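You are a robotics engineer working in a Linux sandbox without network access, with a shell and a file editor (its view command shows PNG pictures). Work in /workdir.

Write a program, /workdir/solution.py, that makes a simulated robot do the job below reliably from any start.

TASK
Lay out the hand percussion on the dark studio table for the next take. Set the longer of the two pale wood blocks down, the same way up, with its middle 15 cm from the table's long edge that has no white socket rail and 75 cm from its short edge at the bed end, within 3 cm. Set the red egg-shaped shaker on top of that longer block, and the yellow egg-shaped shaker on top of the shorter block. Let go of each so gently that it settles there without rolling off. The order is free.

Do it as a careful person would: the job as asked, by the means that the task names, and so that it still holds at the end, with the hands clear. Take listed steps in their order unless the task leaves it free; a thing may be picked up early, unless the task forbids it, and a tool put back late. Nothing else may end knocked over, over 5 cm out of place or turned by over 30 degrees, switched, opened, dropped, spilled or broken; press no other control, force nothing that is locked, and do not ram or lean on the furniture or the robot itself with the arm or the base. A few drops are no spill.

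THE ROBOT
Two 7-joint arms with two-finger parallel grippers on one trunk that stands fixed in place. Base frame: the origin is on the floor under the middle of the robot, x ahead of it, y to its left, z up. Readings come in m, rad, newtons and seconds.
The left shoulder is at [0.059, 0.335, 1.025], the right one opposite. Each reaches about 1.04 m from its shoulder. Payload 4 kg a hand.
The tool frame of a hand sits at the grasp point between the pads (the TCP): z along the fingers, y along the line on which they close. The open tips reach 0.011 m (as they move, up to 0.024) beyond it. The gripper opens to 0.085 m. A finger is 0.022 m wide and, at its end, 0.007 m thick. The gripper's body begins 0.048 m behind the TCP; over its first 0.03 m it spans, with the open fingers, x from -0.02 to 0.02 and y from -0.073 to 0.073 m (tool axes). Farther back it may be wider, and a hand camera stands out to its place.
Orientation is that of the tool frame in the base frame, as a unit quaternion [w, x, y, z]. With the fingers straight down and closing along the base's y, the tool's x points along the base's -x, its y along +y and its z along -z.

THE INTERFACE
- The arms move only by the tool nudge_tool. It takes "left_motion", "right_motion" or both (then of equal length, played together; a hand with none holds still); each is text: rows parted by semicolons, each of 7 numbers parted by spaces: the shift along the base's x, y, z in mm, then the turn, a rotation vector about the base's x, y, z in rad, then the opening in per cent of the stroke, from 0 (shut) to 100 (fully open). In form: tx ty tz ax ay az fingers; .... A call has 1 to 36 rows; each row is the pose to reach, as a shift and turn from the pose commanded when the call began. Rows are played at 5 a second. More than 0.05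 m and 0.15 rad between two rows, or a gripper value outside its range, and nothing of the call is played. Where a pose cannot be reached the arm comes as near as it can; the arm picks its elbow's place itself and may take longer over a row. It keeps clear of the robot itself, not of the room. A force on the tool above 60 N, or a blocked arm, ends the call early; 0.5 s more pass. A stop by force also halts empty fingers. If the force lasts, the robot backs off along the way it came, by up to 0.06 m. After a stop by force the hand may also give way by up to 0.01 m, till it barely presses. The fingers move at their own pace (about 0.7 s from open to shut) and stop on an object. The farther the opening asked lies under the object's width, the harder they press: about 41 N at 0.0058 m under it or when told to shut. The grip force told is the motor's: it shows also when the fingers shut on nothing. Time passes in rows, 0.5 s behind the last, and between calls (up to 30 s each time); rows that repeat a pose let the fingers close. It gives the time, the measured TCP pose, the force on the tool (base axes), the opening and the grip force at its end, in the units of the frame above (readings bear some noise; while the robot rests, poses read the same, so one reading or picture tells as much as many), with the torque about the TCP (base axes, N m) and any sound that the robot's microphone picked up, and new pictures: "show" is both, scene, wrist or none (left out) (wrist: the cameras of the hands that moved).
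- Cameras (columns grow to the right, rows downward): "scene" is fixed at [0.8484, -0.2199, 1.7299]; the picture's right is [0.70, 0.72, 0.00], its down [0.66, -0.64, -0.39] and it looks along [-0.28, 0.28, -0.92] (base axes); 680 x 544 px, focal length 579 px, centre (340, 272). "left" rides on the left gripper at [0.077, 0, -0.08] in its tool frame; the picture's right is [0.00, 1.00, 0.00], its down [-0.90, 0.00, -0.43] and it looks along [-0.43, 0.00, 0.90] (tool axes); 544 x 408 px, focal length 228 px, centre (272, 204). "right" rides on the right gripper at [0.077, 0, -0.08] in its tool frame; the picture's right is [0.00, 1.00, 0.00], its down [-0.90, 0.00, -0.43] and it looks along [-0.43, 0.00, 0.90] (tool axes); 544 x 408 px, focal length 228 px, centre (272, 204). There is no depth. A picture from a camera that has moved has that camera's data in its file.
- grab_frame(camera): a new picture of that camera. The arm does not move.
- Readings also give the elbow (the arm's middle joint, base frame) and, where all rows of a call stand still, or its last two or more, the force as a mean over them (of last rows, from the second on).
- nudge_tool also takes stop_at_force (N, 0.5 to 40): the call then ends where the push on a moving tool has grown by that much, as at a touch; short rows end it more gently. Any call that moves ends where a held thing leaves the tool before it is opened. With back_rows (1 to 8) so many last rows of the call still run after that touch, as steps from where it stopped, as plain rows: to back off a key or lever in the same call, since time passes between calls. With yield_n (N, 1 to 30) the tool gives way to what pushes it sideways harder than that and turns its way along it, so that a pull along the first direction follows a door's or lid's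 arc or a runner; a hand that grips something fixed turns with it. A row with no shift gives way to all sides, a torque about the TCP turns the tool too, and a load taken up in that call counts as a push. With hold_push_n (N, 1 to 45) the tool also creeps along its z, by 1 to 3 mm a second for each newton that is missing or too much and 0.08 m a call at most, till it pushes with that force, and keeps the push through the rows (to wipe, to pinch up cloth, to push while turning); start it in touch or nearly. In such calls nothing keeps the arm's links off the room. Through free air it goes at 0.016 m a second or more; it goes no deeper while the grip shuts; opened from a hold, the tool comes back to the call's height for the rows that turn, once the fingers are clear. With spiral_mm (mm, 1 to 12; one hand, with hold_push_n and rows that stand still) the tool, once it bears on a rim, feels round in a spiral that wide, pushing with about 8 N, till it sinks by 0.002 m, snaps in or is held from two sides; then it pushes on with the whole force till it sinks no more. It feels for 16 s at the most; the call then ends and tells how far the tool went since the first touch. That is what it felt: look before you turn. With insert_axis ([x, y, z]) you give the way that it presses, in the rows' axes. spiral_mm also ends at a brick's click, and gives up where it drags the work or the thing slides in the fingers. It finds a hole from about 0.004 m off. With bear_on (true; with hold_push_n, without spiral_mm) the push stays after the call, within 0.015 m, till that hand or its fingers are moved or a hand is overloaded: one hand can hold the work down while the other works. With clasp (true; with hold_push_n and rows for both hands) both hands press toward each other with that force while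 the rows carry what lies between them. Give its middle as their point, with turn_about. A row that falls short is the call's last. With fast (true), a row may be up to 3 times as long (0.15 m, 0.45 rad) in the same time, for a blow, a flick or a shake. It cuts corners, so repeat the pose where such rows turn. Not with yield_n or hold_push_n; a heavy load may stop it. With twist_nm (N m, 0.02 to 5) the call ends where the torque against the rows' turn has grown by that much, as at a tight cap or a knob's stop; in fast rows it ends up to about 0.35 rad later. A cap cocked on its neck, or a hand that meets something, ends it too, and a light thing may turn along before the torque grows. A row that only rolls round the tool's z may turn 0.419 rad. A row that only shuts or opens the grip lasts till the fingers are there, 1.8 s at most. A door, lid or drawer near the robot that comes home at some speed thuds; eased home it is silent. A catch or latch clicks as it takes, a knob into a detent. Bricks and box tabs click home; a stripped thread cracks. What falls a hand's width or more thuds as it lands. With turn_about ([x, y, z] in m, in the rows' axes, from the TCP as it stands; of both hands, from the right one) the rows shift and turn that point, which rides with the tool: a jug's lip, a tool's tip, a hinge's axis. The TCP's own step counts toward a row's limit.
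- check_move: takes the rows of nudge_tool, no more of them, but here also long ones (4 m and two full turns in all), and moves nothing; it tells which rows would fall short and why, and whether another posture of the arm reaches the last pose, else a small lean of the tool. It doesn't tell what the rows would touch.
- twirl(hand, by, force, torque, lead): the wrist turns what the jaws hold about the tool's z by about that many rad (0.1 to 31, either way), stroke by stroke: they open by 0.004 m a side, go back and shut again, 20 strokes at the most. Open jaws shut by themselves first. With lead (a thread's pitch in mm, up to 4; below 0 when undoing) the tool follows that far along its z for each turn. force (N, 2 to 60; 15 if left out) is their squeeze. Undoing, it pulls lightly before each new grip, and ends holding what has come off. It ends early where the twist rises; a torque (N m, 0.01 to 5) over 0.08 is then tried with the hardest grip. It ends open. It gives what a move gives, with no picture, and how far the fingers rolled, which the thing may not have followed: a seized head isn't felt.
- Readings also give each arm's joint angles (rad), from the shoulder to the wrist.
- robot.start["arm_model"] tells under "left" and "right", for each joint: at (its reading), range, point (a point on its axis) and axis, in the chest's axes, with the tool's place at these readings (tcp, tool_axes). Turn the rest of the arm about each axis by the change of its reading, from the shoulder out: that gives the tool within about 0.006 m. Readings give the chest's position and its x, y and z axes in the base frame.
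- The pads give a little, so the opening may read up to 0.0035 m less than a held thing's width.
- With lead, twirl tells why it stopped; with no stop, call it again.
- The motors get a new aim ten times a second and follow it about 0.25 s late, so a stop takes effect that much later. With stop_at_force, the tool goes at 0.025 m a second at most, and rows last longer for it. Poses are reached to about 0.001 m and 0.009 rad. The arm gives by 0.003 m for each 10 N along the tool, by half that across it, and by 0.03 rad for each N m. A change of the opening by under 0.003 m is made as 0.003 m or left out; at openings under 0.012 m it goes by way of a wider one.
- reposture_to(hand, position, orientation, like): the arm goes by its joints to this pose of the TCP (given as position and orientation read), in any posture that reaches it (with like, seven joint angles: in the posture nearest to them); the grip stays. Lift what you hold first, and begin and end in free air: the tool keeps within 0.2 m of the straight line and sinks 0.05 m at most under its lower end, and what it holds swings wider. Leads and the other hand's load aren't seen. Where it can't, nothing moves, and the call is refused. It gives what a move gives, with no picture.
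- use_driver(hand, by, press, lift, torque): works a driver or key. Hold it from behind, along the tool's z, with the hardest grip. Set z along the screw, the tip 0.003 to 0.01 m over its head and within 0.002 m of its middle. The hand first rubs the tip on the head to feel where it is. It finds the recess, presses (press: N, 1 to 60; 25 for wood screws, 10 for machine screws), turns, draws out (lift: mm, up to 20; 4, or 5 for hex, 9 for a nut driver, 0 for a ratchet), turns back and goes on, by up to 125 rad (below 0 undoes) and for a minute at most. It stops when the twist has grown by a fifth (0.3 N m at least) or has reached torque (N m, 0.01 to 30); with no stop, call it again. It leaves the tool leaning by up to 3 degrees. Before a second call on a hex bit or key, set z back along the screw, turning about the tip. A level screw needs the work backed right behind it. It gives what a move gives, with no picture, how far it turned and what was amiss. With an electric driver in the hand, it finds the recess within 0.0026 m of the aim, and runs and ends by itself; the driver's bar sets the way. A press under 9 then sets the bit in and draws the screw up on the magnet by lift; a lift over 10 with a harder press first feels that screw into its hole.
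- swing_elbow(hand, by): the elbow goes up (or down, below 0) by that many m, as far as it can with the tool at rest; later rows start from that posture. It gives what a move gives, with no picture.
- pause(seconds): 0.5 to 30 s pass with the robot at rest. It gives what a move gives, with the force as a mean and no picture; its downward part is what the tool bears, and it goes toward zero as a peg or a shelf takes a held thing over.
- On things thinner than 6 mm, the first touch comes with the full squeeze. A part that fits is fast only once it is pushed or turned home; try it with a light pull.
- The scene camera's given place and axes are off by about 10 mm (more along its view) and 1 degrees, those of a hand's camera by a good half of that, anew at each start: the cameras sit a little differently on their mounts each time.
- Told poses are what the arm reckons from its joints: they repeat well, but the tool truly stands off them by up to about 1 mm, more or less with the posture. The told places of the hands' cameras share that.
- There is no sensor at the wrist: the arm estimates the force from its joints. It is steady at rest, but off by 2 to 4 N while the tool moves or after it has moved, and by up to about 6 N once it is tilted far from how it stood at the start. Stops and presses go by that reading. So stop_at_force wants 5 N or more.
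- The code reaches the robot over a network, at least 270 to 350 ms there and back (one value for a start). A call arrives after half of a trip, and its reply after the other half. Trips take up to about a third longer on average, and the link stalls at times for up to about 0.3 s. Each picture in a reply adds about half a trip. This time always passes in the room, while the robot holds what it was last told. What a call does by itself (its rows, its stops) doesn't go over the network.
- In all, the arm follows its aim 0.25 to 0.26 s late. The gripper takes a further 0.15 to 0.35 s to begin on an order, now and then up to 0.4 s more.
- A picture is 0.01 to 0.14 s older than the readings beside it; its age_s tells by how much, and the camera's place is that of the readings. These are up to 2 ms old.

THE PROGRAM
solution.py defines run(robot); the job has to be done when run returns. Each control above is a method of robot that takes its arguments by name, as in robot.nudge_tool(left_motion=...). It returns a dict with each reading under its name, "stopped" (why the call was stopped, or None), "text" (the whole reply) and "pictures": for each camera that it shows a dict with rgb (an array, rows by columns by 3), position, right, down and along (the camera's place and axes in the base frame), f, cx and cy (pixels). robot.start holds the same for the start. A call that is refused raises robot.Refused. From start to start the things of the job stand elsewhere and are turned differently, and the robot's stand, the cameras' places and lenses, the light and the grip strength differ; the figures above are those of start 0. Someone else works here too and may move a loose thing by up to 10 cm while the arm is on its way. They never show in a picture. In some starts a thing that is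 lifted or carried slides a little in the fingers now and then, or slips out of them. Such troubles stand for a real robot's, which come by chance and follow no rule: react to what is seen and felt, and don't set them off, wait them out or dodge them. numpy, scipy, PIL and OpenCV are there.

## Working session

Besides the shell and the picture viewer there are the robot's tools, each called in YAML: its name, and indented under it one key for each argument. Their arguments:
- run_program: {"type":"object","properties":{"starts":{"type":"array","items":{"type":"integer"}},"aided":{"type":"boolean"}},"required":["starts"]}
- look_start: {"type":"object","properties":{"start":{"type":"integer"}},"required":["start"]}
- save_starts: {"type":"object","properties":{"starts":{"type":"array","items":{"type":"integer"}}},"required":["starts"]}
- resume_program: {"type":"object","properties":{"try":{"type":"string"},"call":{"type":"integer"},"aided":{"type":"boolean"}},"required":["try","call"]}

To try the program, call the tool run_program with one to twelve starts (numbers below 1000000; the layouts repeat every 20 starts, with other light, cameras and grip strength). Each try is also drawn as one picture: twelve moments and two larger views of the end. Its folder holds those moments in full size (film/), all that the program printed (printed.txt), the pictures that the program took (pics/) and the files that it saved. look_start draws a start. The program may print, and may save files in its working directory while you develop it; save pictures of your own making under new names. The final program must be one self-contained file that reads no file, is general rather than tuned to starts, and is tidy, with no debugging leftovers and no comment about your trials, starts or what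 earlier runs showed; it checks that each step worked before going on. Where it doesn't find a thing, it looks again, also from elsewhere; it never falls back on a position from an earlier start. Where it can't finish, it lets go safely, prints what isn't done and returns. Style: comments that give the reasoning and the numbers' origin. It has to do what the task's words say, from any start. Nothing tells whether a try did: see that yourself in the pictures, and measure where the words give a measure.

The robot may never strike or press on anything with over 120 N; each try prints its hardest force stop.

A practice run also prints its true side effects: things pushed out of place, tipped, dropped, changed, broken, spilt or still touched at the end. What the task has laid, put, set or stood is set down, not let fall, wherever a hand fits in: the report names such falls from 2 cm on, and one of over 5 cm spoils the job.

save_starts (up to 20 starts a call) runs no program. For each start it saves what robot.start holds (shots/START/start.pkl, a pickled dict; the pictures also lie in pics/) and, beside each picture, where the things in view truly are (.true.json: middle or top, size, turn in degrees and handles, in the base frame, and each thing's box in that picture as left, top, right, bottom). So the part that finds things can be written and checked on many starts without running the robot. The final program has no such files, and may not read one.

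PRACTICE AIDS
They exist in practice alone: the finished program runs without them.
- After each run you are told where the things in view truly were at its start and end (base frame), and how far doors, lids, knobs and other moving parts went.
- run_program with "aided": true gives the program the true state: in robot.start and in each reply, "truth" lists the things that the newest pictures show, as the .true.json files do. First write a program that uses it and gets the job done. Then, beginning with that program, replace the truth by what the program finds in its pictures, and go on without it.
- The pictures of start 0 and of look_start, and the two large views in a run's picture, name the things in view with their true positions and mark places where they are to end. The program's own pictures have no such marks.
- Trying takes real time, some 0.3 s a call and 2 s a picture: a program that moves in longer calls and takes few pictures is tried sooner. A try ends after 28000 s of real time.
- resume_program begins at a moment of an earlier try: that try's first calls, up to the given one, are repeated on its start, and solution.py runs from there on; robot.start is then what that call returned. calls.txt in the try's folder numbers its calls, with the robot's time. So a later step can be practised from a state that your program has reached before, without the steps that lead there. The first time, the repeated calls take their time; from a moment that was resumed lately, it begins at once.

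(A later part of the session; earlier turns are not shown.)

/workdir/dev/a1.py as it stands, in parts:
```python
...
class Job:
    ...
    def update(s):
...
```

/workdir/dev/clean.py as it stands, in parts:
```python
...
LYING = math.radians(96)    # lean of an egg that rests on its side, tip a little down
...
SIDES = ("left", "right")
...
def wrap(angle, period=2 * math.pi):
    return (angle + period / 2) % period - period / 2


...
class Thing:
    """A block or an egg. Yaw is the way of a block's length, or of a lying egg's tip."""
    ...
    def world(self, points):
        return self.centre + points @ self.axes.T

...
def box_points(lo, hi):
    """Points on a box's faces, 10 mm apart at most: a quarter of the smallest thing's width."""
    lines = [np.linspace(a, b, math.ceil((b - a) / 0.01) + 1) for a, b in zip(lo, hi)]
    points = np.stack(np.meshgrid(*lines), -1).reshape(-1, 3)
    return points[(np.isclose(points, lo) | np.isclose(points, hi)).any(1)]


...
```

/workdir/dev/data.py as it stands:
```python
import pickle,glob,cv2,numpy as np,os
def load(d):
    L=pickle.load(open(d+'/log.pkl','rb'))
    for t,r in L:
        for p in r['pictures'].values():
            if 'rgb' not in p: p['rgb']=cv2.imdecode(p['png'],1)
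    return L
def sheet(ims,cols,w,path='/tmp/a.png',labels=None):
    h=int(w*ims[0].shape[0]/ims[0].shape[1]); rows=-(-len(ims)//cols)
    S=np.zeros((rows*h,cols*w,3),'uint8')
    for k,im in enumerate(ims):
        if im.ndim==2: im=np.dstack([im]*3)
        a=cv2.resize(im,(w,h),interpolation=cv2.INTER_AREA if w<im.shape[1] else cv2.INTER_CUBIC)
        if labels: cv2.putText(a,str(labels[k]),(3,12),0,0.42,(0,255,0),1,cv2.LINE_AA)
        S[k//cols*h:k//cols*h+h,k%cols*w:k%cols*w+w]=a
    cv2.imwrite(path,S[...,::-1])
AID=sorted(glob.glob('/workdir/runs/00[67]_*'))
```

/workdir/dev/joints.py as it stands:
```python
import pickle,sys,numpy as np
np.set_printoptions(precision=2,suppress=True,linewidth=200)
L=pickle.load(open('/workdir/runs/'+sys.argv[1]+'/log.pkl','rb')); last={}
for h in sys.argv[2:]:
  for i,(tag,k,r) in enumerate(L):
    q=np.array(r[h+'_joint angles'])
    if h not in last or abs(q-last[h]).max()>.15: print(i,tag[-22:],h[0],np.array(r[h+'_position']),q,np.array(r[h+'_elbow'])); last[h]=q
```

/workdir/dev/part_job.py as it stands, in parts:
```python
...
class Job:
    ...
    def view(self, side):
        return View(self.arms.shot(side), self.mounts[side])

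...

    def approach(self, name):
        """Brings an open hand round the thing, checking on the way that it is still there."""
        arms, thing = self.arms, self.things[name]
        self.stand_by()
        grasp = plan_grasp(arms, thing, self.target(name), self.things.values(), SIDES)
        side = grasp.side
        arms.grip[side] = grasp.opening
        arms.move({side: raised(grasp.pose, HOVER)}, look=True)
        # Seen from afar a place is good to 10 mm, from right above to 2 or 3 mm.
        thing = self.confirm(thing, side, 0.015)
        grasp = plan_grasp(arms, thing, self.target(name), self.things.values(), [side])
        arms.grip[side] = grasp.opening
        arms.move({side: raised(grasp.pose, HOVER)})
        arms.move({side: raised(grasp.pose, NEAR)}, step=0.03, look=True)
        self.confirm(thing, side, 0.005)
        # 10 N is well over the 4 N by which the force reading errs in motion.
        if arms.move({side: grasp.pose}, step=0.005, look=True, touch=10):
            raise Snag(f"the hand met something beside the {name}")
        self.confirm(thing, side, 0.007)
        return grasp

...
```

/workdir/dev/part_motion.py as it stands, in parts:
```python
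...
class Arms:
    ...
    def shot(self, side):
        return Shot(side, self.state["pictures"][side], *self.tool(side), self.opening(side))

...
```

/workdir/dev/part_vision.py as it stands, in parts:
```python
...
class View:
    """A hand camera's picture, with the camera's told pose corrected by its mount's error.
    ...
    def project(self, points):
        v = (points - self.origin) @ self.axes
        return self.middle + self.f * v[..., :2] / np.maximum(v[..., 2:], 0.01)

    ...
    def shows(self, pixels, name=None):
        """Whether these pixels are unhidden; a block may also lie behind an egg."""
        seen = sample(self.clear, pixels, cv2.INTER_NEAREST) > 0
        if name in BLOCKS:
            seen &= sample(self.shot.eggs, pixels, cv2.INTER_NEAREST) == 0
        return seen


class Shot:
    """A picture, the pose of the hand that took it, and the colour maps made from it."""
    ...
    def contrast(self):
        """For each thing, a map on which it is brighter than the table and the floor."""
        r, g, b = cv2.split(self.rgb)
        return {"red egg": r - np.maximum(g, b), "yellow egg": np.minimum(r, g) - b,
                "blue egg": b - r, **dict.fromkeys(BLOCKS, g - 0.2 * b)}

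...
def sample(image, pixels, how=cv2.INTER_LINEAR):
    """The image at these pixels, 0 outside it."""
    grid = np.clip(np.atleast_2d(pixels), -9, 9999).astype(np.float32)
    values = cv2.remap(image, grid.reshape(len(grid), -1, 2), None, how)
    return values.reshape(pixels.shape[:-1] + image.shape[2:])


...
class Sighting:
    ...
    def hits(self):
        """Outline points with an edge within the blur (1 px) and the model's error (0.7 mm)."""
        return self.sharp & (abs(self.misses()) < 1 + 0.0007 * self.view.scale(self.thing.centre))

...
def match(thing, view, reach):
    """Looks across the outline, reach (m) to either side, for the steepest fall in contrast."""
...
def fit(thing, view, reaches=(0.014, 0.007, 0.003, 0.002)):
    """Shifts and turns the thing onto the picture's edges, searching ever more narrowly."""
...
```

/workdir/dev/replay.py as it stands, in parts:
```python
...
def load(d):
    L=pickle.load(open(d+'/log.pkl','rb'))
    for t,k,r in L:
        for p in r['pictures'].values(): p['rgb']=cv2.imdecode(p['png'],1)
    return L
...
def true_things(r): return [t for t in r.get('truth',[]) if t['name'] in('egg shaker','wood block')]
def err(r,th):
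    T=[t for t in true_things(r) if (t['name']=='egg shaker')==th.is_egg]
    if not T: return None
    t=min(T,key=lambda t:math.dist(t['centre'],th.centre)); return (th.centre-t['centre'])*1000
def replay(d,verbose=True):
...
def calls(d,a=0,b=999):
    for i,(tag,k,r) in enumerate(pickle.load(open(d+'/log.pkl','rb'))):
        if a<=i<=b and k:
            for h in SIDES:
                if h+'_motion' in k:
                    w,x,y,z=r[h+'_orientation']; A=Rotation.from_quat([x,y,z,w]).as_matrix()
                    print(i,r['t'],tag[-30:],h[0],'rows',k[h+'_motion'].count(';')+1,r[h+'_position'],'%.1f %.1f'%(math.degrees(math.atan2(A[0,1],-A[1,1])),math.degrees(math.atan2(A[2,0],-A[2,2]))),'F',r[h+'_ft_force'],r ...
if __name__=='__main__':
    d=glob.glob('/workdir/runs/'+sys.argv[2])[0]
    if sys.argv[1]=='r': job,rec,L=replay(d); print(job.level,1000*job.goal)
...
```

run_program:
  starts: [24,25,30,32,34,36]
  aided: true

```text
start 24: the program ran to its end; ended at 155 s after 58 calls; force stops 0; side effects: none; picture: runs/009_start24/film.png
truly, at the start (base frame, m): wood block middle [0.629, -0.284, 0.746], turned 20.0 degrees; studio table front top [0.68, 0.06, 0.725], turned 0.0 degrees; egg shaker middle [0.68, -0.134, 0.752], turned -138.0 degrees; egg shaker middle [0.782, 0.227, 0.752], turned 176.0 degrees; wood block middle [0.729, 0.338, 0.746], turned -82.0 degrees; egg shaker middle [0.62, 0.18, 0.752], turned 0.0 degrees
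truly, at the end (base frame, m): wood block middle [0.7, 0.067, 0.746], turned 20.0 degrees; studio table front top [0.68, 0.06, 0.725], turned 0.0 degrees; egg shaker middle [0.7, 0.067, 0.795], turned -138.0 degrees; egg shaker middle [0.728, 0.338, 0.795], turned 176.0 degrees; wood block middle [0.729, 0.338, 0.746], turned -82.0 degrees; egg shaker middle [0.62, 0.18, 0.752], turned 0.0 degrees; rechargeable battery middle [0.847, -0.379, 0.735], turned -90.0 degrees; rechargeable battery middle [0.875, -0.379, 0.735], turned -90.0 degrees; red patch cable plug middle [0.879, 0.286, 0.729], turned -91.0 degrees; parts tray middle [0.875, -0.41, 0.734], turned -90.0 degrees; cassette middle [0.865, 0.44, 0.731], turned -86.0 degrees; purple instrument cable plug middle [0.891, -0.285, 0.731], turned -91.0 degrees; nine volt battery middle [0.875, -0.445, 0.737], turned 0.0 degrees; red patch cable plug middle [0.879, 0.234, 0.729], turned 90.0 degrees; alkaline battery middle [0.903, -0.379, 0.735], turned -90.0 degrees; purple instrument cable plug middle [0.891, -0.215, 0.731], turned 91.0 degrees
truly, parts that move: drum machine step eight button slides from 0 (shut) to 3 (open) mm: -0 at the start, -0 to -0 on the way, -0 at the end; drum machine step seven button slides from 0 (shut) to 3 (open) mm: -0 at the start, -0 to -0 on the way, -0 at the end; drum machine step six button slides from 0 (shut) to 3 (open) mm: -0 at the start, -0 to -0 on the way, -0 at the end; drum machine fill button slides from 0 (shut) to 3 (open) mm: -0 at the start, -0 to -0 on the way, -0 at the end; drum machine play button slides from 0 (shut) to 3 (open) mm: -0 at the start, -0 to -0 on the way, -0 at the end; drum machine step three button slides from 0 (shut) to 3 (open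) mm: -0 at the start, -0 to -0 on the way, -0 at the end; drum machine step four button slides from 0 (shut) to 3 (open) mm: -0 at the start, -0 to -0 on the way, -0 at the end; drum machine step two button slides from 0 (shut) to 3 (open) mm: -0 at the start, -0 to -0 on the way, -0 at the end
done: the yellow egg is on the short block
done: the long block is at its place
done: the red egg is on the long block
t 155.0 calls 59 cpu 10

start 25: the program ran to its end; ended at 157 s after 58 calls; force stops 0; side effects: none; picture: runs/009_start25/film.png
truly, at the start (base frame, m): wood block middle [0.761, -0.389, 0.746], turned 20.0 degrees; studio table front top [0.78, 0.01, 0.725], turned 0.0 degrees; egg shaker middle [0.898, -0.141, 0.752], turned -70.0 degrees; egg shaker middle [0.671, 0.222, 0.752], turned 47.0 degrees; wood block middle [0.836, 0.224, 0.746], turned 70.0 degrees; egg shaker middle [0.72, 0.13, 0.752], turned 0.0 degrees
truly, at the end (base frame, m): wood block middle [0.801, 0.018, 0.746], turned 20.0 degrees; studio table front top [0.78, 0.01, 0.725], turned 0.0 degrees; egg shaker middle [0.801, 0.019, 0.795], turned -69.0 degrees; egg shaker middle [0.836, 0.223, 0.795], turned 47.0 degrees; wood block middle [0.836, 0.224, 0.746], turned 70.0 degrees; egg shaker middle [0.72, 0.13, 0.752], turned 0.0 degrees; rechargeable battery middle [0.947, -0.429, 0.735], turned -90.0 degrees; cassette middle [0.965, 0.39, 0.731], turned -86.0 degrees; rechargeable battery middle [0.975, -0.429, 0.735], turned -90.0 degrees; purple instrument cable plug middle [0.991, -0.335, 0.731], turned -91.0 degrees
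truly, parts that move: drum machine step one button slides from 0 (shut) to 3 (open) mm: -0 at the start, -0 to -0 on the way, -0 at the end; drum machine step two button slides from 0 (shut) to 3 (open) mm: -0 at the start, -0 to -0 on the way, -0 at the end; drum machine step three button slides from 0 (shut) to 3 (open) mm: -0 at the start, -0 to -0 on the way, -0 at the end; drum machine step four button slides from 0 (shut) to 3 (open) mm: -0 at the start, -0 to -0 on the way, -0 at the end; drum machine step five button slides from 0 (shut) to 3 (open) mm: -0 at the start, -0 to -0 on the way, -0 at the end; drum machine step six button slides from 0 (shut) to 3 (open) mm: -0 at the start, -0 to -0 on the way, -0 at the end; drum machine step seven button slides from 0 (shut) to 3 (open) mm: -0 at the start, -0 to -0 on the way, -0 at the end; drum machine step eight button slides from 0 (shut) to 3 (open) mm: -0 at the start, -0 to -0 on the way, -0 at the end
done: the yellow egg is on the short block
done: the long block is at its place
done: the red egg is on the long block
t 157.0 calls 59 cpu 9

start 30: the program ran to its end; ended at 158 s after 59 calls; force stops 0; side effects: none; picture: runs/009_start30/film.png
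truly, at the start (base frame, m): wood block middle [0.838, -0.22, 0.746], turned 20.0 degrees; studio table front top [0.78, -0.04, 0.725], turned 0.0 degrees; egg shaker middle [0.672, -0.208, 0.752], turned -28.0 degrees; egg shaker middle [0.825, 0.156, 0.752], turned 109.0 degrees; wood block middle [0.829, 0.484, 0.746], turned 91.0 degrees; egg shaker middle [0.72, 0.08, 0.752], turned 0.0 degrees
truly, at the end (base frame, m): wood block middle [0.8, -0.028, 0.746], turned 20.0 degrees; studio table front top [0.78, -0.04, 0.725], turned 0.0 degrees; egg shaker middle [0.8, -0.026, 0.795], turned -9.0 degrees; egg shaker middle [0.829, 0.484, 0.795], turned 108.0 degrees; wood block middle [0.829, 0.484, 0.746], turned 91.0 degrees; egg shaker middle [0.72, 0.08, 0.752], turned 0.0 degrees; cassette middle [0.965, 0.34, 0.731], turned -86.0 degrees; drum machine step eight button middle [0.973, 0.462, 0.768], slid to -0.0 (shut 0.0, open 0.003); rechargeable battery middle [0.947, -0.479, 0.735], turned -90.0 degrees; drum machine step seven button middle [0.973, 0.49, 0.768], slid to -0.0 (shut 0.0, open 0.003)
truly, parts that move: drum machine step eight button slides from 0 (shut) to 3 (open) mm: -0 at the start, -0 to -0 on the way, -0 at the end; drum machine step seven button slides from 0 (shut) to 3 (open) mm: -0 at the start, -0 to -0 on the way, -0 at the end; drum machine step six button slides from 0 (shut) to 3 (open) mm: -0 at the start, -0 to -0 on the way, -0 at the end; drum machine step five button slides from 0 (shut) to 3 (open) mm: -0 at the start, -0 to -0 on the way, -0 at the end; drum machine fill button slides from 0 (shut) to 3 (open) mm: -0 at the start, -0 to -0 on the way, -0 at the end; drum machine step four button slides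 from 0 (shut) to 3 (open) mm: -0 at the start, -0 to -0 on the way, -0 at the end; drum machine step one button slides from 0 (shut) to 3 (open) mm: -0 at the start, -0 to -0 on the way, -0 at the end; drum machine step two button slides from 0 (shut) to 3 (open) mm: -0 at the start, -0 to -0 on the way, -0 at the end
done: the yellow egg is on the short block
done: the long block is at its place
done: the red egg is on the long block
t 157.8 calls 60 cpu 10

start 32: the program ran to its end; ended at 159 s after 59 calls; force stops 0; side effects: none; picture: runs/009_start32/film.png
truly, at the start (base frame, m): wood block middle [0.711, -0.239, 0.746], turned 20.0 degrees; studio table front top [0.68, 0.06, 0.725], turned 0.0 degrees; egg shaker middle [0.681, -0.068, 0.752], turned 152.0 degrees; egg shaker middle [0.647, 0.405, 0.752], turned -164.0 degrees; wood block middle [0.753, 0.48, 0.746], turned 109.0 degrees; egg shaker middle [0.62, 0.18, 0.752], turned 0.0 degrees
truly, at the end (base frame, m): wood block middle [0.7, 0.068, 0.746], turned 20.0 degrees; studio table front top [0.68, 0.06, 0.725], turned 0.0 degrees; egg shaker middle [0.699, 0.067, 0.795], turned 152.0 degrees; egg shaker middle [0.751, 0.48, 0.795], turned -163.0 degrees; wood block middle [0.753, 0.48, 0.746], turned 109.0 degrees; egg shaker middle [0.62, 0.18, 0.752], turned 0.0 degrees; rechargeable battery middle [0.847, -0.379, 0.735], turned -90.0 degrees; rechargeable battery middle [0.875, -0.379, 0.735], turned -90.0 degrees; red patch cable plug middle [0.879, 0.286, 0.729], turned -91.0 degrees; parts tray middle [0.875, -0.41, 0.734], turned -90.0 degrees; cassette middle [0.865, 0.44, 0.731], turned -86.0 degrees; purple instrument cable plug middle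 [0.891, -0.285, 0.731], turned -91.0 degrees; nine volt battery middle [0.875, -0.445, 0.737], turned 0.0 degrees; red patch cable plug middle [0.879, 0.234, 0.729], turned 90.0 degrees; alkaline battery middle [0.903, -0.379, 0.735], turned -90.0 degrees; purple instrument cable plug middle [0.891, -0.215, 0.731], turned 91.0 degrees
truly, parts that move: drum machine step eight button slides from 0 (shut) to 3 (open) mm: -0 at the start, -0 to -0 on the way, -0 at the end; drum machine step seven button slides from 0 (shut) to 3 (open) mm: -0 at the start, -0 to -0 on the way, -0 at the end; drum machine step six button slides from 0 (shut) to 3 (open) mm: -0 at the start, -0 to -0 on the way, -0 at the end; drum machine step five button slides from 0 (shut) to 3 (open) mm: -0 at the start, -0 to -0 on the way, -0 at the end; drum machine step three button slides from 0 (shut) to 3 (open) mm: -0 at the start, -0 to -0 on the way, -0 at the end; drum machine step four button slides from 0 (shut) to 3 (open) mm: -0 at the start, -0 to -0 on the way, -0 at the end; drum machine step two button slides from 0 (shut) to 3 (open) mm: -0 at the start, -0 to -0 on the way, -0 at the end; drum machine step one button slides from 0 (shut) to 3 (open) mm: -0 at the start, -0 to -0 on the way, -0 at the end
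done: the yellow egg is on the short block
done: the long block is at its place
done: the red egg is on the long block
t 158.8 calls 60 cpu 15

start 34: the program ran to its end; ended at 175 s after 66 calls; force stops 0; side effects: none; picture: runs/009_start34/film.png
truly, at the start (base frame, m): wood block middle [0.685, -0.372, 0.746], turned 20.0 degrees; studio table front top [0.68, 0.01, 0.725], turned 0.0 degrees; egg shaker middle [0.571, -0.199, 0.752], turned -41.0 degrees; egg shaker middle [0.698, 0.373, 0.752], turned 93.0 degrees; wood block middle [0.66, 0.235, 0.746], turned 32.0 degrees; egg shaker middle [0.62, 0.13, 0.752], turned 0.0 degrees
truly, at the end (base frame, m): wood block middle [0.701, 0.021, 0.746], turned 22.0 degrees; studio table front top [0.68, 0.01, 0.725], turned 0.0 degrees; egg shaker middle [0.701, 0.019, 0.795], turned -36.0 degrees; egg shaker middle [0.66, 0.236, 0.795], turned 93.0 degrees; wood block middle [0.66, 0.235, 0.746], turned 32.0 degrees; egg shaker middle [0.62, 0.13, 0.752], turned 0.0 degrees; rechargeable battery middle [0.847, -0.429, 0.735], turned -90.0 degrees; cassette middle [0.865, 0.39, 0.731], turned -86.0 degrees; purple instrument cable plug middle [0.891, -0.335, 0.731], turned -91.0 degrees; rechargeable battery middle [0.875, -0.429, 0.735], turned -90.0 degrees; purple instrument cable plug middle [0.891, -0.265, 0.731], turned 91.0 degrees; red patch cable plug middle [0.879, 0.236, 0.729], turned -91.0 degrees; parts tray middle [0.875, -0.46, 0.734], turned -90.0 degrees; alkaline battery middle [0.903, -0.429, 0.735], turned -90.0 degrees; nine volt battery middle [0.875, -0.495, 0.737], turned 0.0 degrees; green patch cable plug middle [0.879, -0.187, 0.729], turned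 -91.0 degrees
truly, parts that move: drum machine step eight button slides from 0 (shut) to 3 (open) mm: -0 at the start, -0 to -0 on the way, -0 at the end; drum machine step seven button slides from 0 (shut) to 3 (open) mm: -0 at the start, -0 to -0 on the way, -0 at the end; practice pad power button slides from 0 (shut) to 3 (open) mm: -0 at the start, -0 to -0 on the way, -0 at the end; battery tester test button slides from 0 (shut) to 3 (open) mm: -0 at the start, -0 to -0 on the way, -0 at the end; drum machine step six button slides from 0 (shut) to 3 (open) mm: -0 at the start, -0 to -0 on the way, -0 at the end; drum machine step one button slides from 0 (shut) to 3 (open) mm: -0 at the start, -0 to -0 on the way, -0 at the end; drum machine step two button slides from 0 (shut) to 3 (open) mm: -0 at the start, -0 to -0 on the way, -0 at the end; drum machine step three button slides from 0 (shut) to 3 (open) mm: -0 at the start, -0 to -0 on the way, -0 at the end
the long block has moved
the long block has moved
done: the yellow egg is on the short block
done: the long block is at its place
done: the red egg is on the long block
t 174.4 calls 67 cpu 16

start 36: the program ran to its end; ended at 168 s after 64 calls; force stops 0; side effects: none; picture: runs/009_start36/film.png
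truly, at the start (base frame, m): wood block middle [0.637, -0.301, 0.746], turned 20.0 degrees; studio table front top [0.68, 0.01, 0.725], turned 0.0 degrees; egg shaker middle [0.657, -0.187, 0.752], turned -55.0 degrees; egg shaker middle [0.772, 0.408, 0.752], turned -146.0 degrees; wood block middle [0.646, 0.418, 0.746], turned 53.0 degrees; egg shaker middle [0.62, 0.13, 0.752], turned 0.0 degrees
truly, at the end (base frame, m): wood block middle [0.701, 0.018, 0.746], turned 25.0 degrees; studio table front top [0.68, 0.01, 0.725], turned 0.0 degrees; egg shaker middle [0.7, 0.02, 0.795], turned -56.0 degrees; egg shaker middle [0.647, 0.419, 0.795], turned -147.0 degrees; wood block middle [0.646, 0.418, 0.746], turned 53.0 degrees; egg shaker middle [0.62, 0.13, 0.752], turned 0.0 degrees; rechargeable battery middle [0.847, -0.429, 0.735], turned -90.0 degrees; cassette middle [0.865, 0.39, 0.731], turned -86.0 degrees; purple instrument cable plug middle [0.891, -0.335, 0.731], turned -91.0 degrees; rechargeable battery middle [0.875, -0.429, 0.735], turned -90.0 degrees; purple instrument cable plug middle [0.891, -0.265, 0.731], turned 91.0 degrees; drum machine step eight button middle [0.873, 0.512, 0.768], slid to -0.0 (shut 0.0, open 0.003); red patch cable plug middle [0.879, 0.236, 0.729], turned -91.0 degrees; parts tray middle [0.875, -0.46, 0.734], turned -90.0 degrees; alkaline battery middle [0.903, -0.429, 0.735], turned -90.0 degrees; nine volt battery middle [0.875, -0.495, 0.737], turned 0.0 degrees
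truly, parts that move: drum machine step eight button slides from 0 (shut) to 3 (open) mm: -0 at the start, -0 to -0 on the way, -0 at the end; drum machine step seven button slides from 0 (shut) to 3 (open) mm: -0 at the start, -0 to -0 on the way, -0 at the end; drum machine step six button slides from 0 (shut) to 3 (open) mm: -0 at the start, -0 to -0 on the way, -0 at the end; drum machine fill button slides from 0 (shut) to 3 (open) mm: -0 at the start, -0 to -0 on the way, -0 at the end; drum machine clear button slides from 0 (shut) to 3 (open) mm: -0 at the start, -0 to -0 on the way, -0 at the end; drum machine step five button slides from 0 (shut) to 3 (open) mm: -0 at the start, -0 to -0 on the way, -0 at the end; drum machine play button slides from 0 (shut) to 3 (open) mm: -0 at the start, -0 to -0 on the way, -0 at the end; drum machine tap button slides from 0 (shut) to 3 (open) mm: -0 at the start, -0 to -0 on the way, -0 at the end
the long block has moved
done: the yellow egg is on the short block
done: the long block is at its place
done: the red egg is on the long block
t 167.9 calls 65 cpu 15
```

```bash
cd /workdir/dev; cat > stats.py <<'E'
from replay import *
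import collections,io,contextlib
for d in sorted(sum((glob.glob('/workdir/runs/'+a) for a in sys.argv[1:]),[])):
    info={}; adj=C.__dict__.setdefault('_adjust',C.adjust)
    def wrapd(s,t,l):
        o=adj(s,t,l); info['miss']=o[3]; info['n']=[sum(x.view.shot.side==h for x in s) for h in SIDES]; return o
    C.adjust=wrapd
    buf=io.StringIO()
    with contextlib.redirect_stdout(buf): job,rec,L=replay(d,False)
    q=min((s.quality,n[:3],tag[-8:]) for tag,v,seen,th,r in rec for n,s in seen.items())
    E=[np.linalg.norm(e[:2]) for tag,v,seen,th,r in rec if 'approach' in tag for n,s in seen.items() if math.dist(th[n].centre[:2],v.shot.position[:2])<.03 and (e:=err(r,th[n])) is not None] or [0]
    tb=[t for _,_,r in L for t in r.get('truth',[]) if t['name']=='studio table front']
    ge=(job.goal-np.array(tb[0]['top'][:2])-[.02,.01])*1000 if tb else None
    J=np.array([r[h+'_joint angles'] for _,_,r in L[1:] for h in SIDES])
    print(d[-12:],'n',info['n'],'miss %.2f lv %.1f'%(info['miss'],1000*(job.level-.725)),'goal',ge,'err %.1f'%max(E),'minq %.2f %s %s'%q,'q3 %.1f q5 %.1f q6 %.2f q7 %.1f'%(abs(J[:,2]).max(),abs(J[:,4]).max(),J[:,5].min(),abs(J[:,6]).max()),'repost',sum('poise' in t for t,_,_ in L),'|',buf.getvalue().replace('\n','; '))
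E
python stats.py '009_*'; python joints.py 009_start36 left right | cut -c1-120
```

```text
/009_start24 n [14, 10] miss 0.20 lv 0.8 goal [ 1.9 -2. ] err 2.2 minq 0.92 blu approach q3 1.2 q5 0.7 q6 0.30 q7 2.0 repost 2 | 
/009_start25 n [15, 11] miss 0.20 lv 0.3 goal [ 1.4 -2. ] err 1.5 minq 0.67 sho tep/find q3 1.4 q5 1.1 q6 0.32 q7 1.8 repost 2 | 
/009_start30 n [11, 13] miss 0.23 lv 0.5 goal [0.5 1.9] err 3.0 minq 0.71 blu approach q3 0.9 q5 0.7 q6 0.31 q7 1.7 repost 2 | 
/009_start32 n [10, 9] miss 0.19 lv 0.4 goal [ 0.7 -2. ] err 1.6 minq 0.83 sho find q3 1.2 q5 0.7 q6 0.27 q7 2.0 repost 1 | 
/009_start34 n [8, 9] miss 0.20 lv -0.2 goal [-0.6 -0. ] err 2.3 minq 0.70 sho find q3 1.4 q5 1.0 q6 0.27 q7 1.9 repost 3 | the long block has moved; the long block has moved; 
/009_start36 n [8, 10] miss 0.23 lv 0.4 goal [-0.1 -2. ] err 1.9 minq 0.92 sho survey q3 1.1 q5 0.6 q6 0.28 q7 2.0 repost 2 | the long block has moved; 
0 start l [0.43 0.16 1.06] [-0.01  0.31 -0.61  1.52  0.18  1.37  2.53] [0.18 0.34 1.43]
1 survey l [0.64 0.34 1.03] [ 0.09  0.37  0.15  1.55 -0.1   0.79  0.1 ] [0.21 0.32 1.42]
2 survey l [0.69 0.28 0.93] [ 0.86  0.96  0.94  1.3  -0.01  0.92 -1.32] [0.29 0.07 1.26]
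3 survey l [0.75 0.39 0.95] [ 0.07  0.97  0.44  0.65 -0.3   1.45 -0.5 ] [0.41 0.31 1.26]
4 survey l [0.75 0.43 0.95] [-0.16  0.99  0.1   0.57 -0.2   1.49  0.92] [0.41 0.39 1.25]
5 survey l [0.69 0.54 0.93] [-0.72  1.03 -0.25  0.84 -0.53  1.38  1.76] [0.32 0.57 1.24]
6 find_goal/stand_by l [0.64 0.34 1.02] [ 0.47  0.43  0.71  1.6  -0.46  0.8   0.39] [0.22 0.25 1.4 ]
7 nd_goal/stand_by/poise l [0.64 0.33 1.02] [ 0.01  0.38  0.04  1.57 -0.03  0.74  0.04] [0.22 0.33 1.41]
9 find_goal l [0.57 0.7  0.98] [-0.81  0.61 -0.07  1.33 -0.33  0.91  0.92] [0.22 0.51 1.37]
10 sfer/approach/stand_by l [0.64 0.34 1.01] [ 0.01  0.39  0.04  1.57 -0.03  0.74  0.03] [0.22 0.33 1.42]
11 step/transfer/approach l [0.77 0.41 0.88] [-0.06  0.87  0.09  1.1  -0.07  0.83 -0.03] [0.38 0.35 1.3 ]
13 step/transfer/approach l [0.77 0.41 0.82] [-0.06  0.94  0.09  1.19 -0.07  0.67 -0.03] [0.4  0.35 1.27]
18 p/transfer/bring/carry l [0.59 0.41 0.82] [-0.1   0.63  0.05  1.88 -0.06  0.28  0.02] [0.31 0.36 1.36]
19 p/transfer/bring/carry l [0.64 0.42 0.82] [-0.12  0.71  0.05  1.7  -0.06  0.38  0.03] [0.33 0.37 1.34]
23 transfer/withdraw/rise l [0.64 0.42 0.89] [-0.12  0.6   0.06  1.63 -0.05  0.56  0.02] [0.3  0.36 1.37]
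24 step/find l [0.56 0.42 0.89] [-0.36  0.44 -0.16  1.98 -0.09  0.29  0.31] [0.23 0.4  1.41]
25 sfer/approach/stand_by l [0.64 0.33 1.01] [-0.03  0.39 -0.03  1.57  0.01  0.75  0.  ] [0.22 0.34 1.41]
61 find l [0.57 0.42 0.89] [-0.36  0.45 -0.15  1.98 -0.1   0.3   0.33] [0.23 0.4  1.41]
62 find/make_way/stand_by l [0.64 0.33 1.02] [-0.03  0.39 -0.02  1.57  0.    0.75  0.01] [0.22 0.34 1.41]
0 start r [ 0.5  -0.22  1.06] [-0.31  0.49 -0.93  1.36  0.39  1.48  2.55] [ 0.24 -0.4   1.4 ]
1 survey r [ 0.64 -0.34  1.03] [-0.08  0.38 -0.1   1.54  0.05  0.79 -0.03] [ 0.21 -0.35  1.42]
2 survey r [ 0.57 -0.38  0.93] [-1.12  0.88 -1.07  1.7   0.04  0.73  1.35] [ 0.19 -0.62  1.3 ]
3 survey r [ 0.63 -0.26  0.95] [-0.19  0.68 -0.49  1.3   0.26  1.12  0.41] [ 0.32 -0.39  1.35]
4 survey r [ 0.63 -0.23  0.95] [ 0.21  0.65 -0.04  1.25  0.15  1.16 -0.99] [ 0.31 -0.28  1.36]
5 survey r [ 0.57 -0.11  0.93] [ 0.92  0.79  0.28  1.34  0.55  1.23 -1.99] [ 0.25 -0.09  1.32]
6 find_goal/stand_by r [ 0.64 -0.34  1.02] [-0.51  0.49 -0.76  1.56  0.53  0.82 -0.41] [ 0.23 -0.43  1.4 ]
8 nd_goal/stand_by/poise r [ 0.64 -0.34  1.02] [ 0.01  0.38  0.03  1.58 -0.03  0.74  0.04] [ 0.22 -0.33  1.42]
26 step/transfer/approach r [ 0.63 -0.3   0.88] [-0.06  0.63 -0.1   1.58 -0.03  0.68  0.35] [ 0.31 -0.35  1.36]
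28 step/transfer/approach r [ 0.63 -0.3   0.81] [-0.07  0.73 -0.11  1.64 -0.04  0.52  0.37] [ 0.34 -0.36  1.34]
29 rise r [ 0.64 -0.3   0.89] [-0.06  0.62 -0.1   1.57 -0.03  0.7   0.35] [ 0.3  -0.35  1.37]
30 sfer/approach/stand_by r [ 0.64 -0.34  1.01] [ 0.    0.39  0.03  1.57 -0.04  0.75  0.04] [ 0.22 -0.34  1.42]
31 step/transfer/approach r [ 0.65 -0.36  0.88] [-0.28  0.65 -0.21  1.6  -0.1   0.61  0.64] [ 0.3  -0.41  1.36]
34 step/transfer/approach r [ 0.65 -0.36  0.75] [-0.3   0.87 -0.23  1.66 -0.09  0.33  0.69] [ 0.37 -0.43  1.3 ]
37 p/transfer/bring/carry r [ 0.65 -0.36  0.83] [-0.3   0.73 -0.22  1.63 -0.09  0.5   0.66] [ 0.33 -0.42  1.34]
38 p/transfer/bring/carry r [ 0.65 -0.    0.83] [ 0.56  0.84  0.09  1.35 -0.06  0.61 -0.04] [ 0.33 -0.17  1.3 ]
39 p/transfer/bring/carry r [0.7  0.02 0.83] [ 0.55  0.95  0.09  1.12 -0.07  0.72 -0.05] [ 0.36 -0.16  1.27]
44 step/find r [0.62 0.02 0.89] [ 0.89  0.75  0.39  1.4  -0.01  0.67 -0.64] [ 0.25 -0.11  1.33]
45 sfer/approach/stand_by r [ 0.64 -0.33  1.01] [ 0.13  0.39  0.21  1.58 -0.14  0.75  0.12] [ 0.22 -0.31  1.41]
46 step/transfer/approach r [ 0.65 -0.19  0.89] [ 0.35  0.64  0.18  1.56 -0.14  0.6   0.04] [ 0.3  -0.25  1.36]
48 step/transfer/approach r [ 0.65 -0.19  0.82] [ 0.33  0.75  0.13  1.62 -0.17  0.43  0.07] [ 0.33 -0.24  1.33]
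53 p/transfer/bring/carry r [0.65 0.01 0.82] [ 0.74  0.89  0.29  1.32 -0.15  0.62 -0.3 ] [ 0.31 -0.11  1.29]
54 p/transfer/bring/carry r [0.7  0.02 0.82] [ 0.67  0.99  0.28  1.08 -0.15  0.77 -0.29] [ 0.34 -0.11  1.25]
59 step/find r [0.62 0.02 0.89] [ 0.93  0.77  0.45  1.39 -0.07  0.68 -0.61] [ 0.24 -0.1   1.33]
60 find/make_way/stand_by r [ 0.64 -0.33  1.02] [ 0.2   0.39  0.3   1.58 -0.2   0.76  0.18] [ 0.22 -0.3   1.41]
63 find r [0.62 0.02 0.89] [ 0.94  0.78  0.47  1.38 -0.09  0.69 -0.59] [ 0.24 -0.1   1.32]
64 stand_by r [ 0.64 -0.34  1.01] [ 0.19  0.39  0.29  1.58 -0.19  0.75  0.17] [ 0.22 -0.3   1.41]
```

View /workdir/runs/009_start34/film.png

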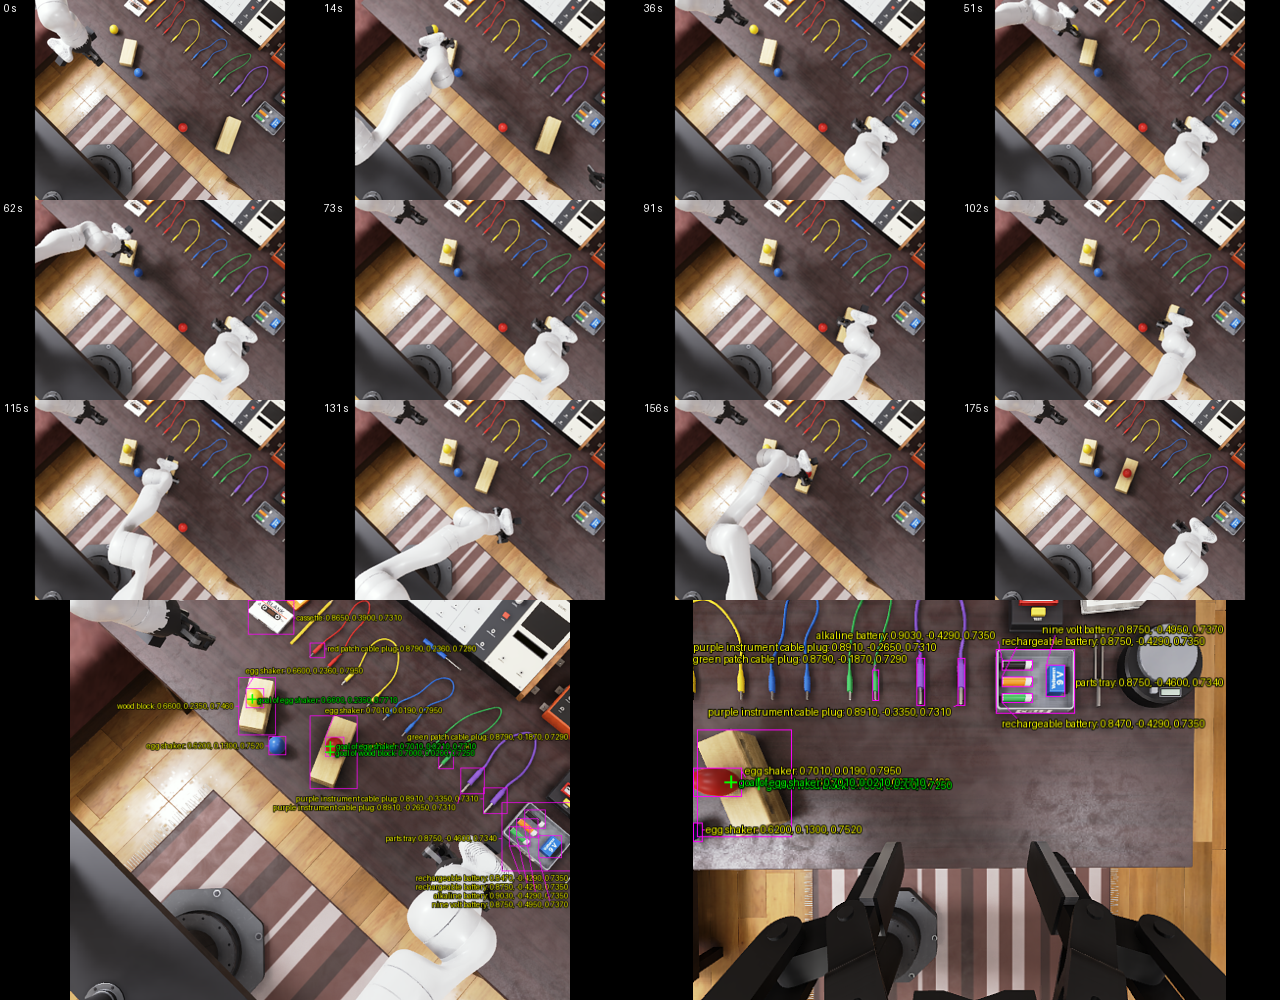

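```bash
cd /workdir/dev; cat > weak.py <<'E'
from replay import *
import io,contextlib
def draw(view,ss):
    im=cv2.resize(view.shot.picture['rgb'],None,fx=2,fy=2,interpolation=cv2.INTER_CUBIC)
    cv2.drawContours(im,[c*2 for c in cv2.findContours(view.clear*(1-view.shot.eggs),cv2.RETR_LIST,cv2.CHAIN_APPROX_NONE)[0]],-1,(0,255,255),1)
    for s in ss:
        for p,k in zip(view.project(s.thing.world(s.points)),s.hits): cv2.circle(im,(int(p[0]*2+1),int(p[1]*2+1)),2,(0,160,0) if k else (255,0,255),-1)
    return im
def crop(im,c,r=170):
    im=cv2.copyMakeBorder(im,r,r,r,r,0); x,y=np.clip((2*c).astype(int),0,[1087,815]); return im[y:y+2*r,x:x+2*r]
if __name__=='__main__':
  ims=[];lab=[]
  for d in sorted(sum((glob.glob('/workdir/runs/'+a) for a in sys.argv[1:]),[])):
    with contextlib.redirect_stdout(io.StringIO()): job,rec,L=replay(d,False)
    for i,(tag,v,seen,th,r) in enumerate(rec):
        for n,t in th.items():
            if n in seen: s=seen[n]
            else:
                if 'carry' in tag: continue
                s=fit(t,v)
                if match(t,v,.002).share<.75: continue
            if n not in seen or s.quality<.8:
                ims.append(crop(draw(v,[s]),v.project(s.thing.centre))); lab.append('%s %s %s q%.2f %s'%(d.split('start')[-1],tag[-8:],n[:3],s.quality,'' if n in seen else 'MISS'))
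  print(len(ims)); sheet(ims[:24],6,270,labels=lab)
E
python weak.py '009_*'
```

```text
17
```

View /tmp/a.png

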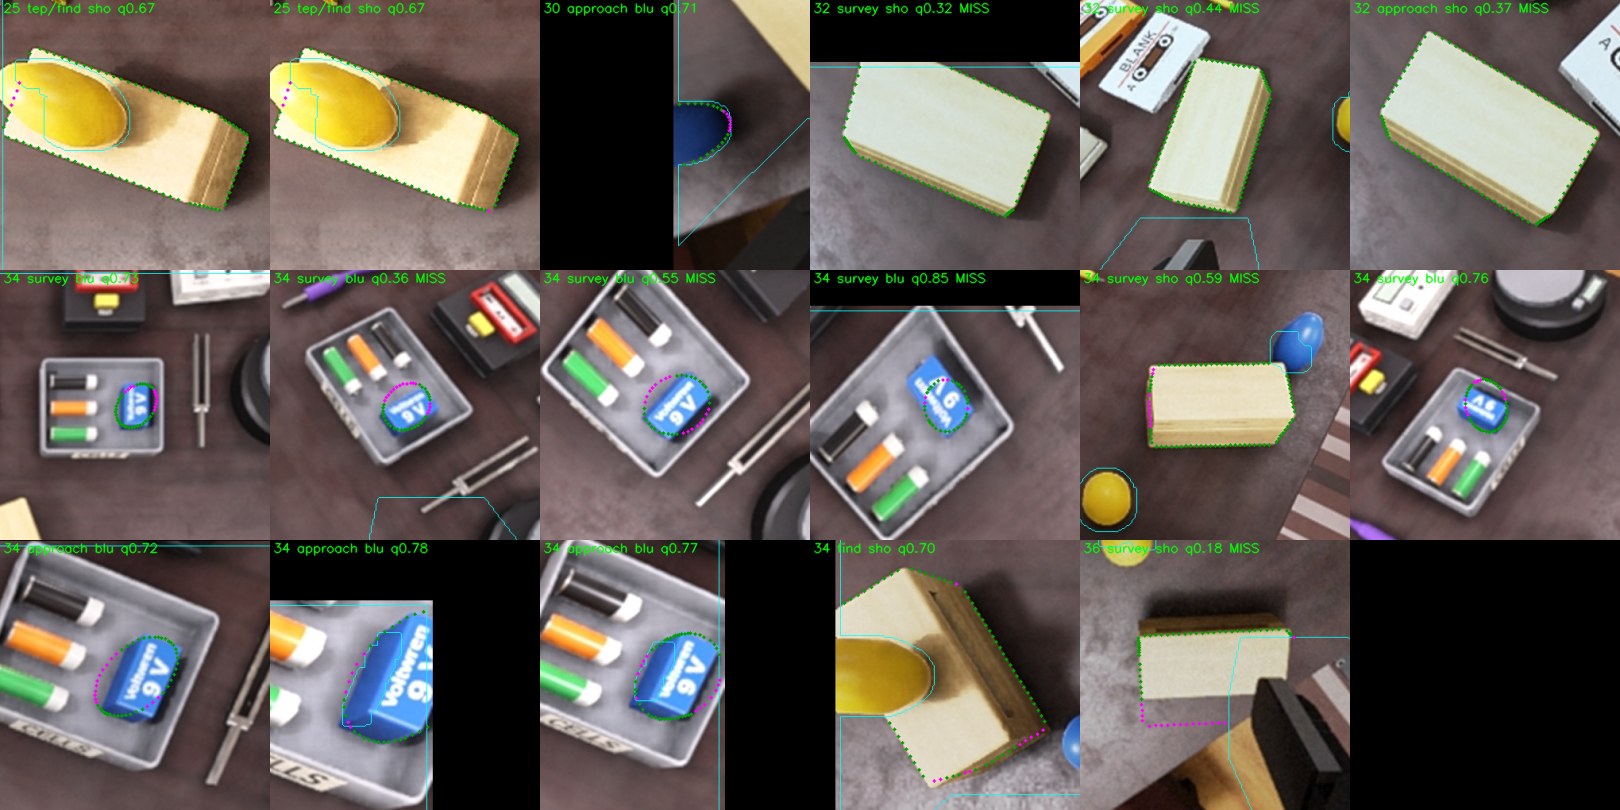

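```bash
cd /workdir/dev; cat > mkset.py <<'E'
# labelled pictures from aided logs -> /workdir/dev/set/NAME.pkl
from replay import *
import io,contextlib,os
os.makedirs('set',exist_ok=True)
M=pickle.load(open('ref.pkl','rb'))
NM={'long':'long block','short':'short block','red':'red egg','yellow':'yellow egg','blue':'blue egg'}
def mk(n,t): return (n,np.array(t['centre'])+[0,0,.0003],math.radians(t['yaw']),LYING if t['tilt']>60 else 0.)
def item(tag,r,h,mount,known,tb,held):
    w,x,y,z=r[h+'_orientation']; p={k:v for k,v in r['pictures'][h].items() if k!='rgb'}
    return dict(tag=tag,side=h,pic=p,pos=np.array(r[h+'_position']),axes=Rotation.from_quat([x,y,z,w]).as_matrix(),op=r[h+'_opening'],mount=mount,truth=dict(known),front=tb[0]-.13,held=held)
for d in sorted(sum((glob.glob('/workdir/runs/'+a) for a in sys.argv[1:]),[])):
    out=[]; known={}
    if os.path.basename(d)[:3] in('006','007'):
        L=pickle.load(open(d+'/log.pkl','rb')); tb=[e for _,q in L[:3] for e in q['truth'] if 'top' in e][0]['top']
        for tag,r in L[:3]: known.update({NM[t['id']]:mk(NM[t['id']],t) for t in r['truth'] if 'id' in t})
        for tag,r in L:
            known.update({NM[t['id']]:mk(NM[t['id']],t) for t in r['truth'] if 'id' in t}); w=tag.split()
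            if w[0] in('lift','low','open'): continue
            out+=[item(w[0],r,h,None if w[0] in('survey','calib') else M[d,h],known,tb,NM[w[1]] if w[0]=='carry' else None) for h in SIDES if h in r['pictures']]
    else:
        with contextlib.redirect_stdout(io.StringIO()): job,rec,L=replay(d,False)
        tb=[t for _,_,r in L for t in r.get('truth',[]) if t['name']=='studio table front'][0]['top']
        def upd(r):
            for t in true_things(r):
                c=np.array(t['centre'])
                if t['name']=='wood block': n='long block' if t['size'][0]>.14 else 'short block'
                elif np.linalg.norm(c[:2]-tb[:2]-[-0.06,0.12])<0.005 and c[2]<.76: n='blue egg'
                else: n='yellow egg' if c[1]>tb[1]+.045 else 'red egg'
                known[n]=mk(n,t)
        for _,_,r in L[:6]: upd(r)
        for tag,k,r in L[1:]:
            upd(r)
            for h in SIDES:
                if h in r['pictures']:
                    held=min(known,key=lambda n:math.dist(known[n][1],r[h+'_position'])) if 'carry' in tag else None
                    out.append(item(tag.split('/')[-1],r,h,None if 'survey' in tag else job.mounts[h],known,tb,held))
    pickle.dump(out,open('set/'+os.path.basename(d)+'.pkl','wb'))
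E
python mkset.py '00[6-9]_*'; ls set | wc -l
cat > ds.py <<'E'
from replay import *
from weak import draw,crop
def items(files):
    for f in files:
        for i,it in enumerate(pickle.load(open(f,'rb'))):
            p=dict(it['pic']); p['rgb']=cv2.imdecode(p['png'],1)
            it['view']=View(Shot(it['side'],p,it['pos'],it['axes'],it['op']),it['mount']); it['things']={n:Thing(*t) for n,t in it['truth'].items()}; it['id']=(f,i)
            yield it
FILES=sorted(glob.glob('/workdir/dev/set/*.pkl'))
E
cat > t_hsv.py <<'E'
from ds import *
import collections
R=collections.defaultdict(list)
for it in items(FILES):
    v=it['view']
    if not v.calibrated: continue
    hsv=cv2.cvtColor(v.shot.rgb/255,cv2.COLOR_RGB2HSV)
    for n,t in it['things'].items():
        s=match(t,v,.002)
        if s.share<.8 or s.hits.mean()<.7 or n==it['held']: continue
        face=np.vstack([s.points*k for k in(.4,.6,.8)]) if t.is_egg else box_points(*(t.size*[(-.45,-.4,.5),(.45,.4,.5)]))
        px=v.project(t.world(face)); c=sample(hsv,px,cv2.INTER_NEAREST)[v.shows(px,n)]
        R[n.split()[t.is_egg^1]].append([np.median(wrap(c[:,0]-60,360)+60),np.median(c[:,1]),np.median(c[:,2])])
np.set_printoptions(precision=2)
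for k,v in R.items(): print(k,len(v)); print(np.percentile(v,[0,1,5,50,95,99,100],axis=0).T)
E
python t_hsv.py
```

```text
24
yellow 113
[[43.57 43.83 44.59 54.86 59.96 62.34 62.74]
 [ 0.51  0.51  0.56  0.78  0.87  0.88  0.88]
 [ 0.56  0.62  0.65  0.91  1.    1.    1.  ]]
block 213
[[35.56 36.2  42.03 48.72 66.59 74.85 93.4 ]
 [ 0.02  0.06  0.08  0.2   0.32  0.35  0.38]
 [ 0.77  0.79  0.83  0.94  1.    1.    1.  ]]
blue 51
[[212.19 212.52 213.06 218.55 221.29 222.39 222.77]
 [  0.66   0.66   0.67   0.7    0.74   0.75   0.76]
 [  0.32   0.34   0.38   0.74   0.97   0.99   0.99]]
red 158
[[2.35 2.4  2.54 3.17 4.48 5.21 5.42]
 [0.74 0.75 0.77 0.81 0.85 0.87 0.87]
 [0.45 0.45 0.51 0.77 0.96 0.99 1.  ]]
```

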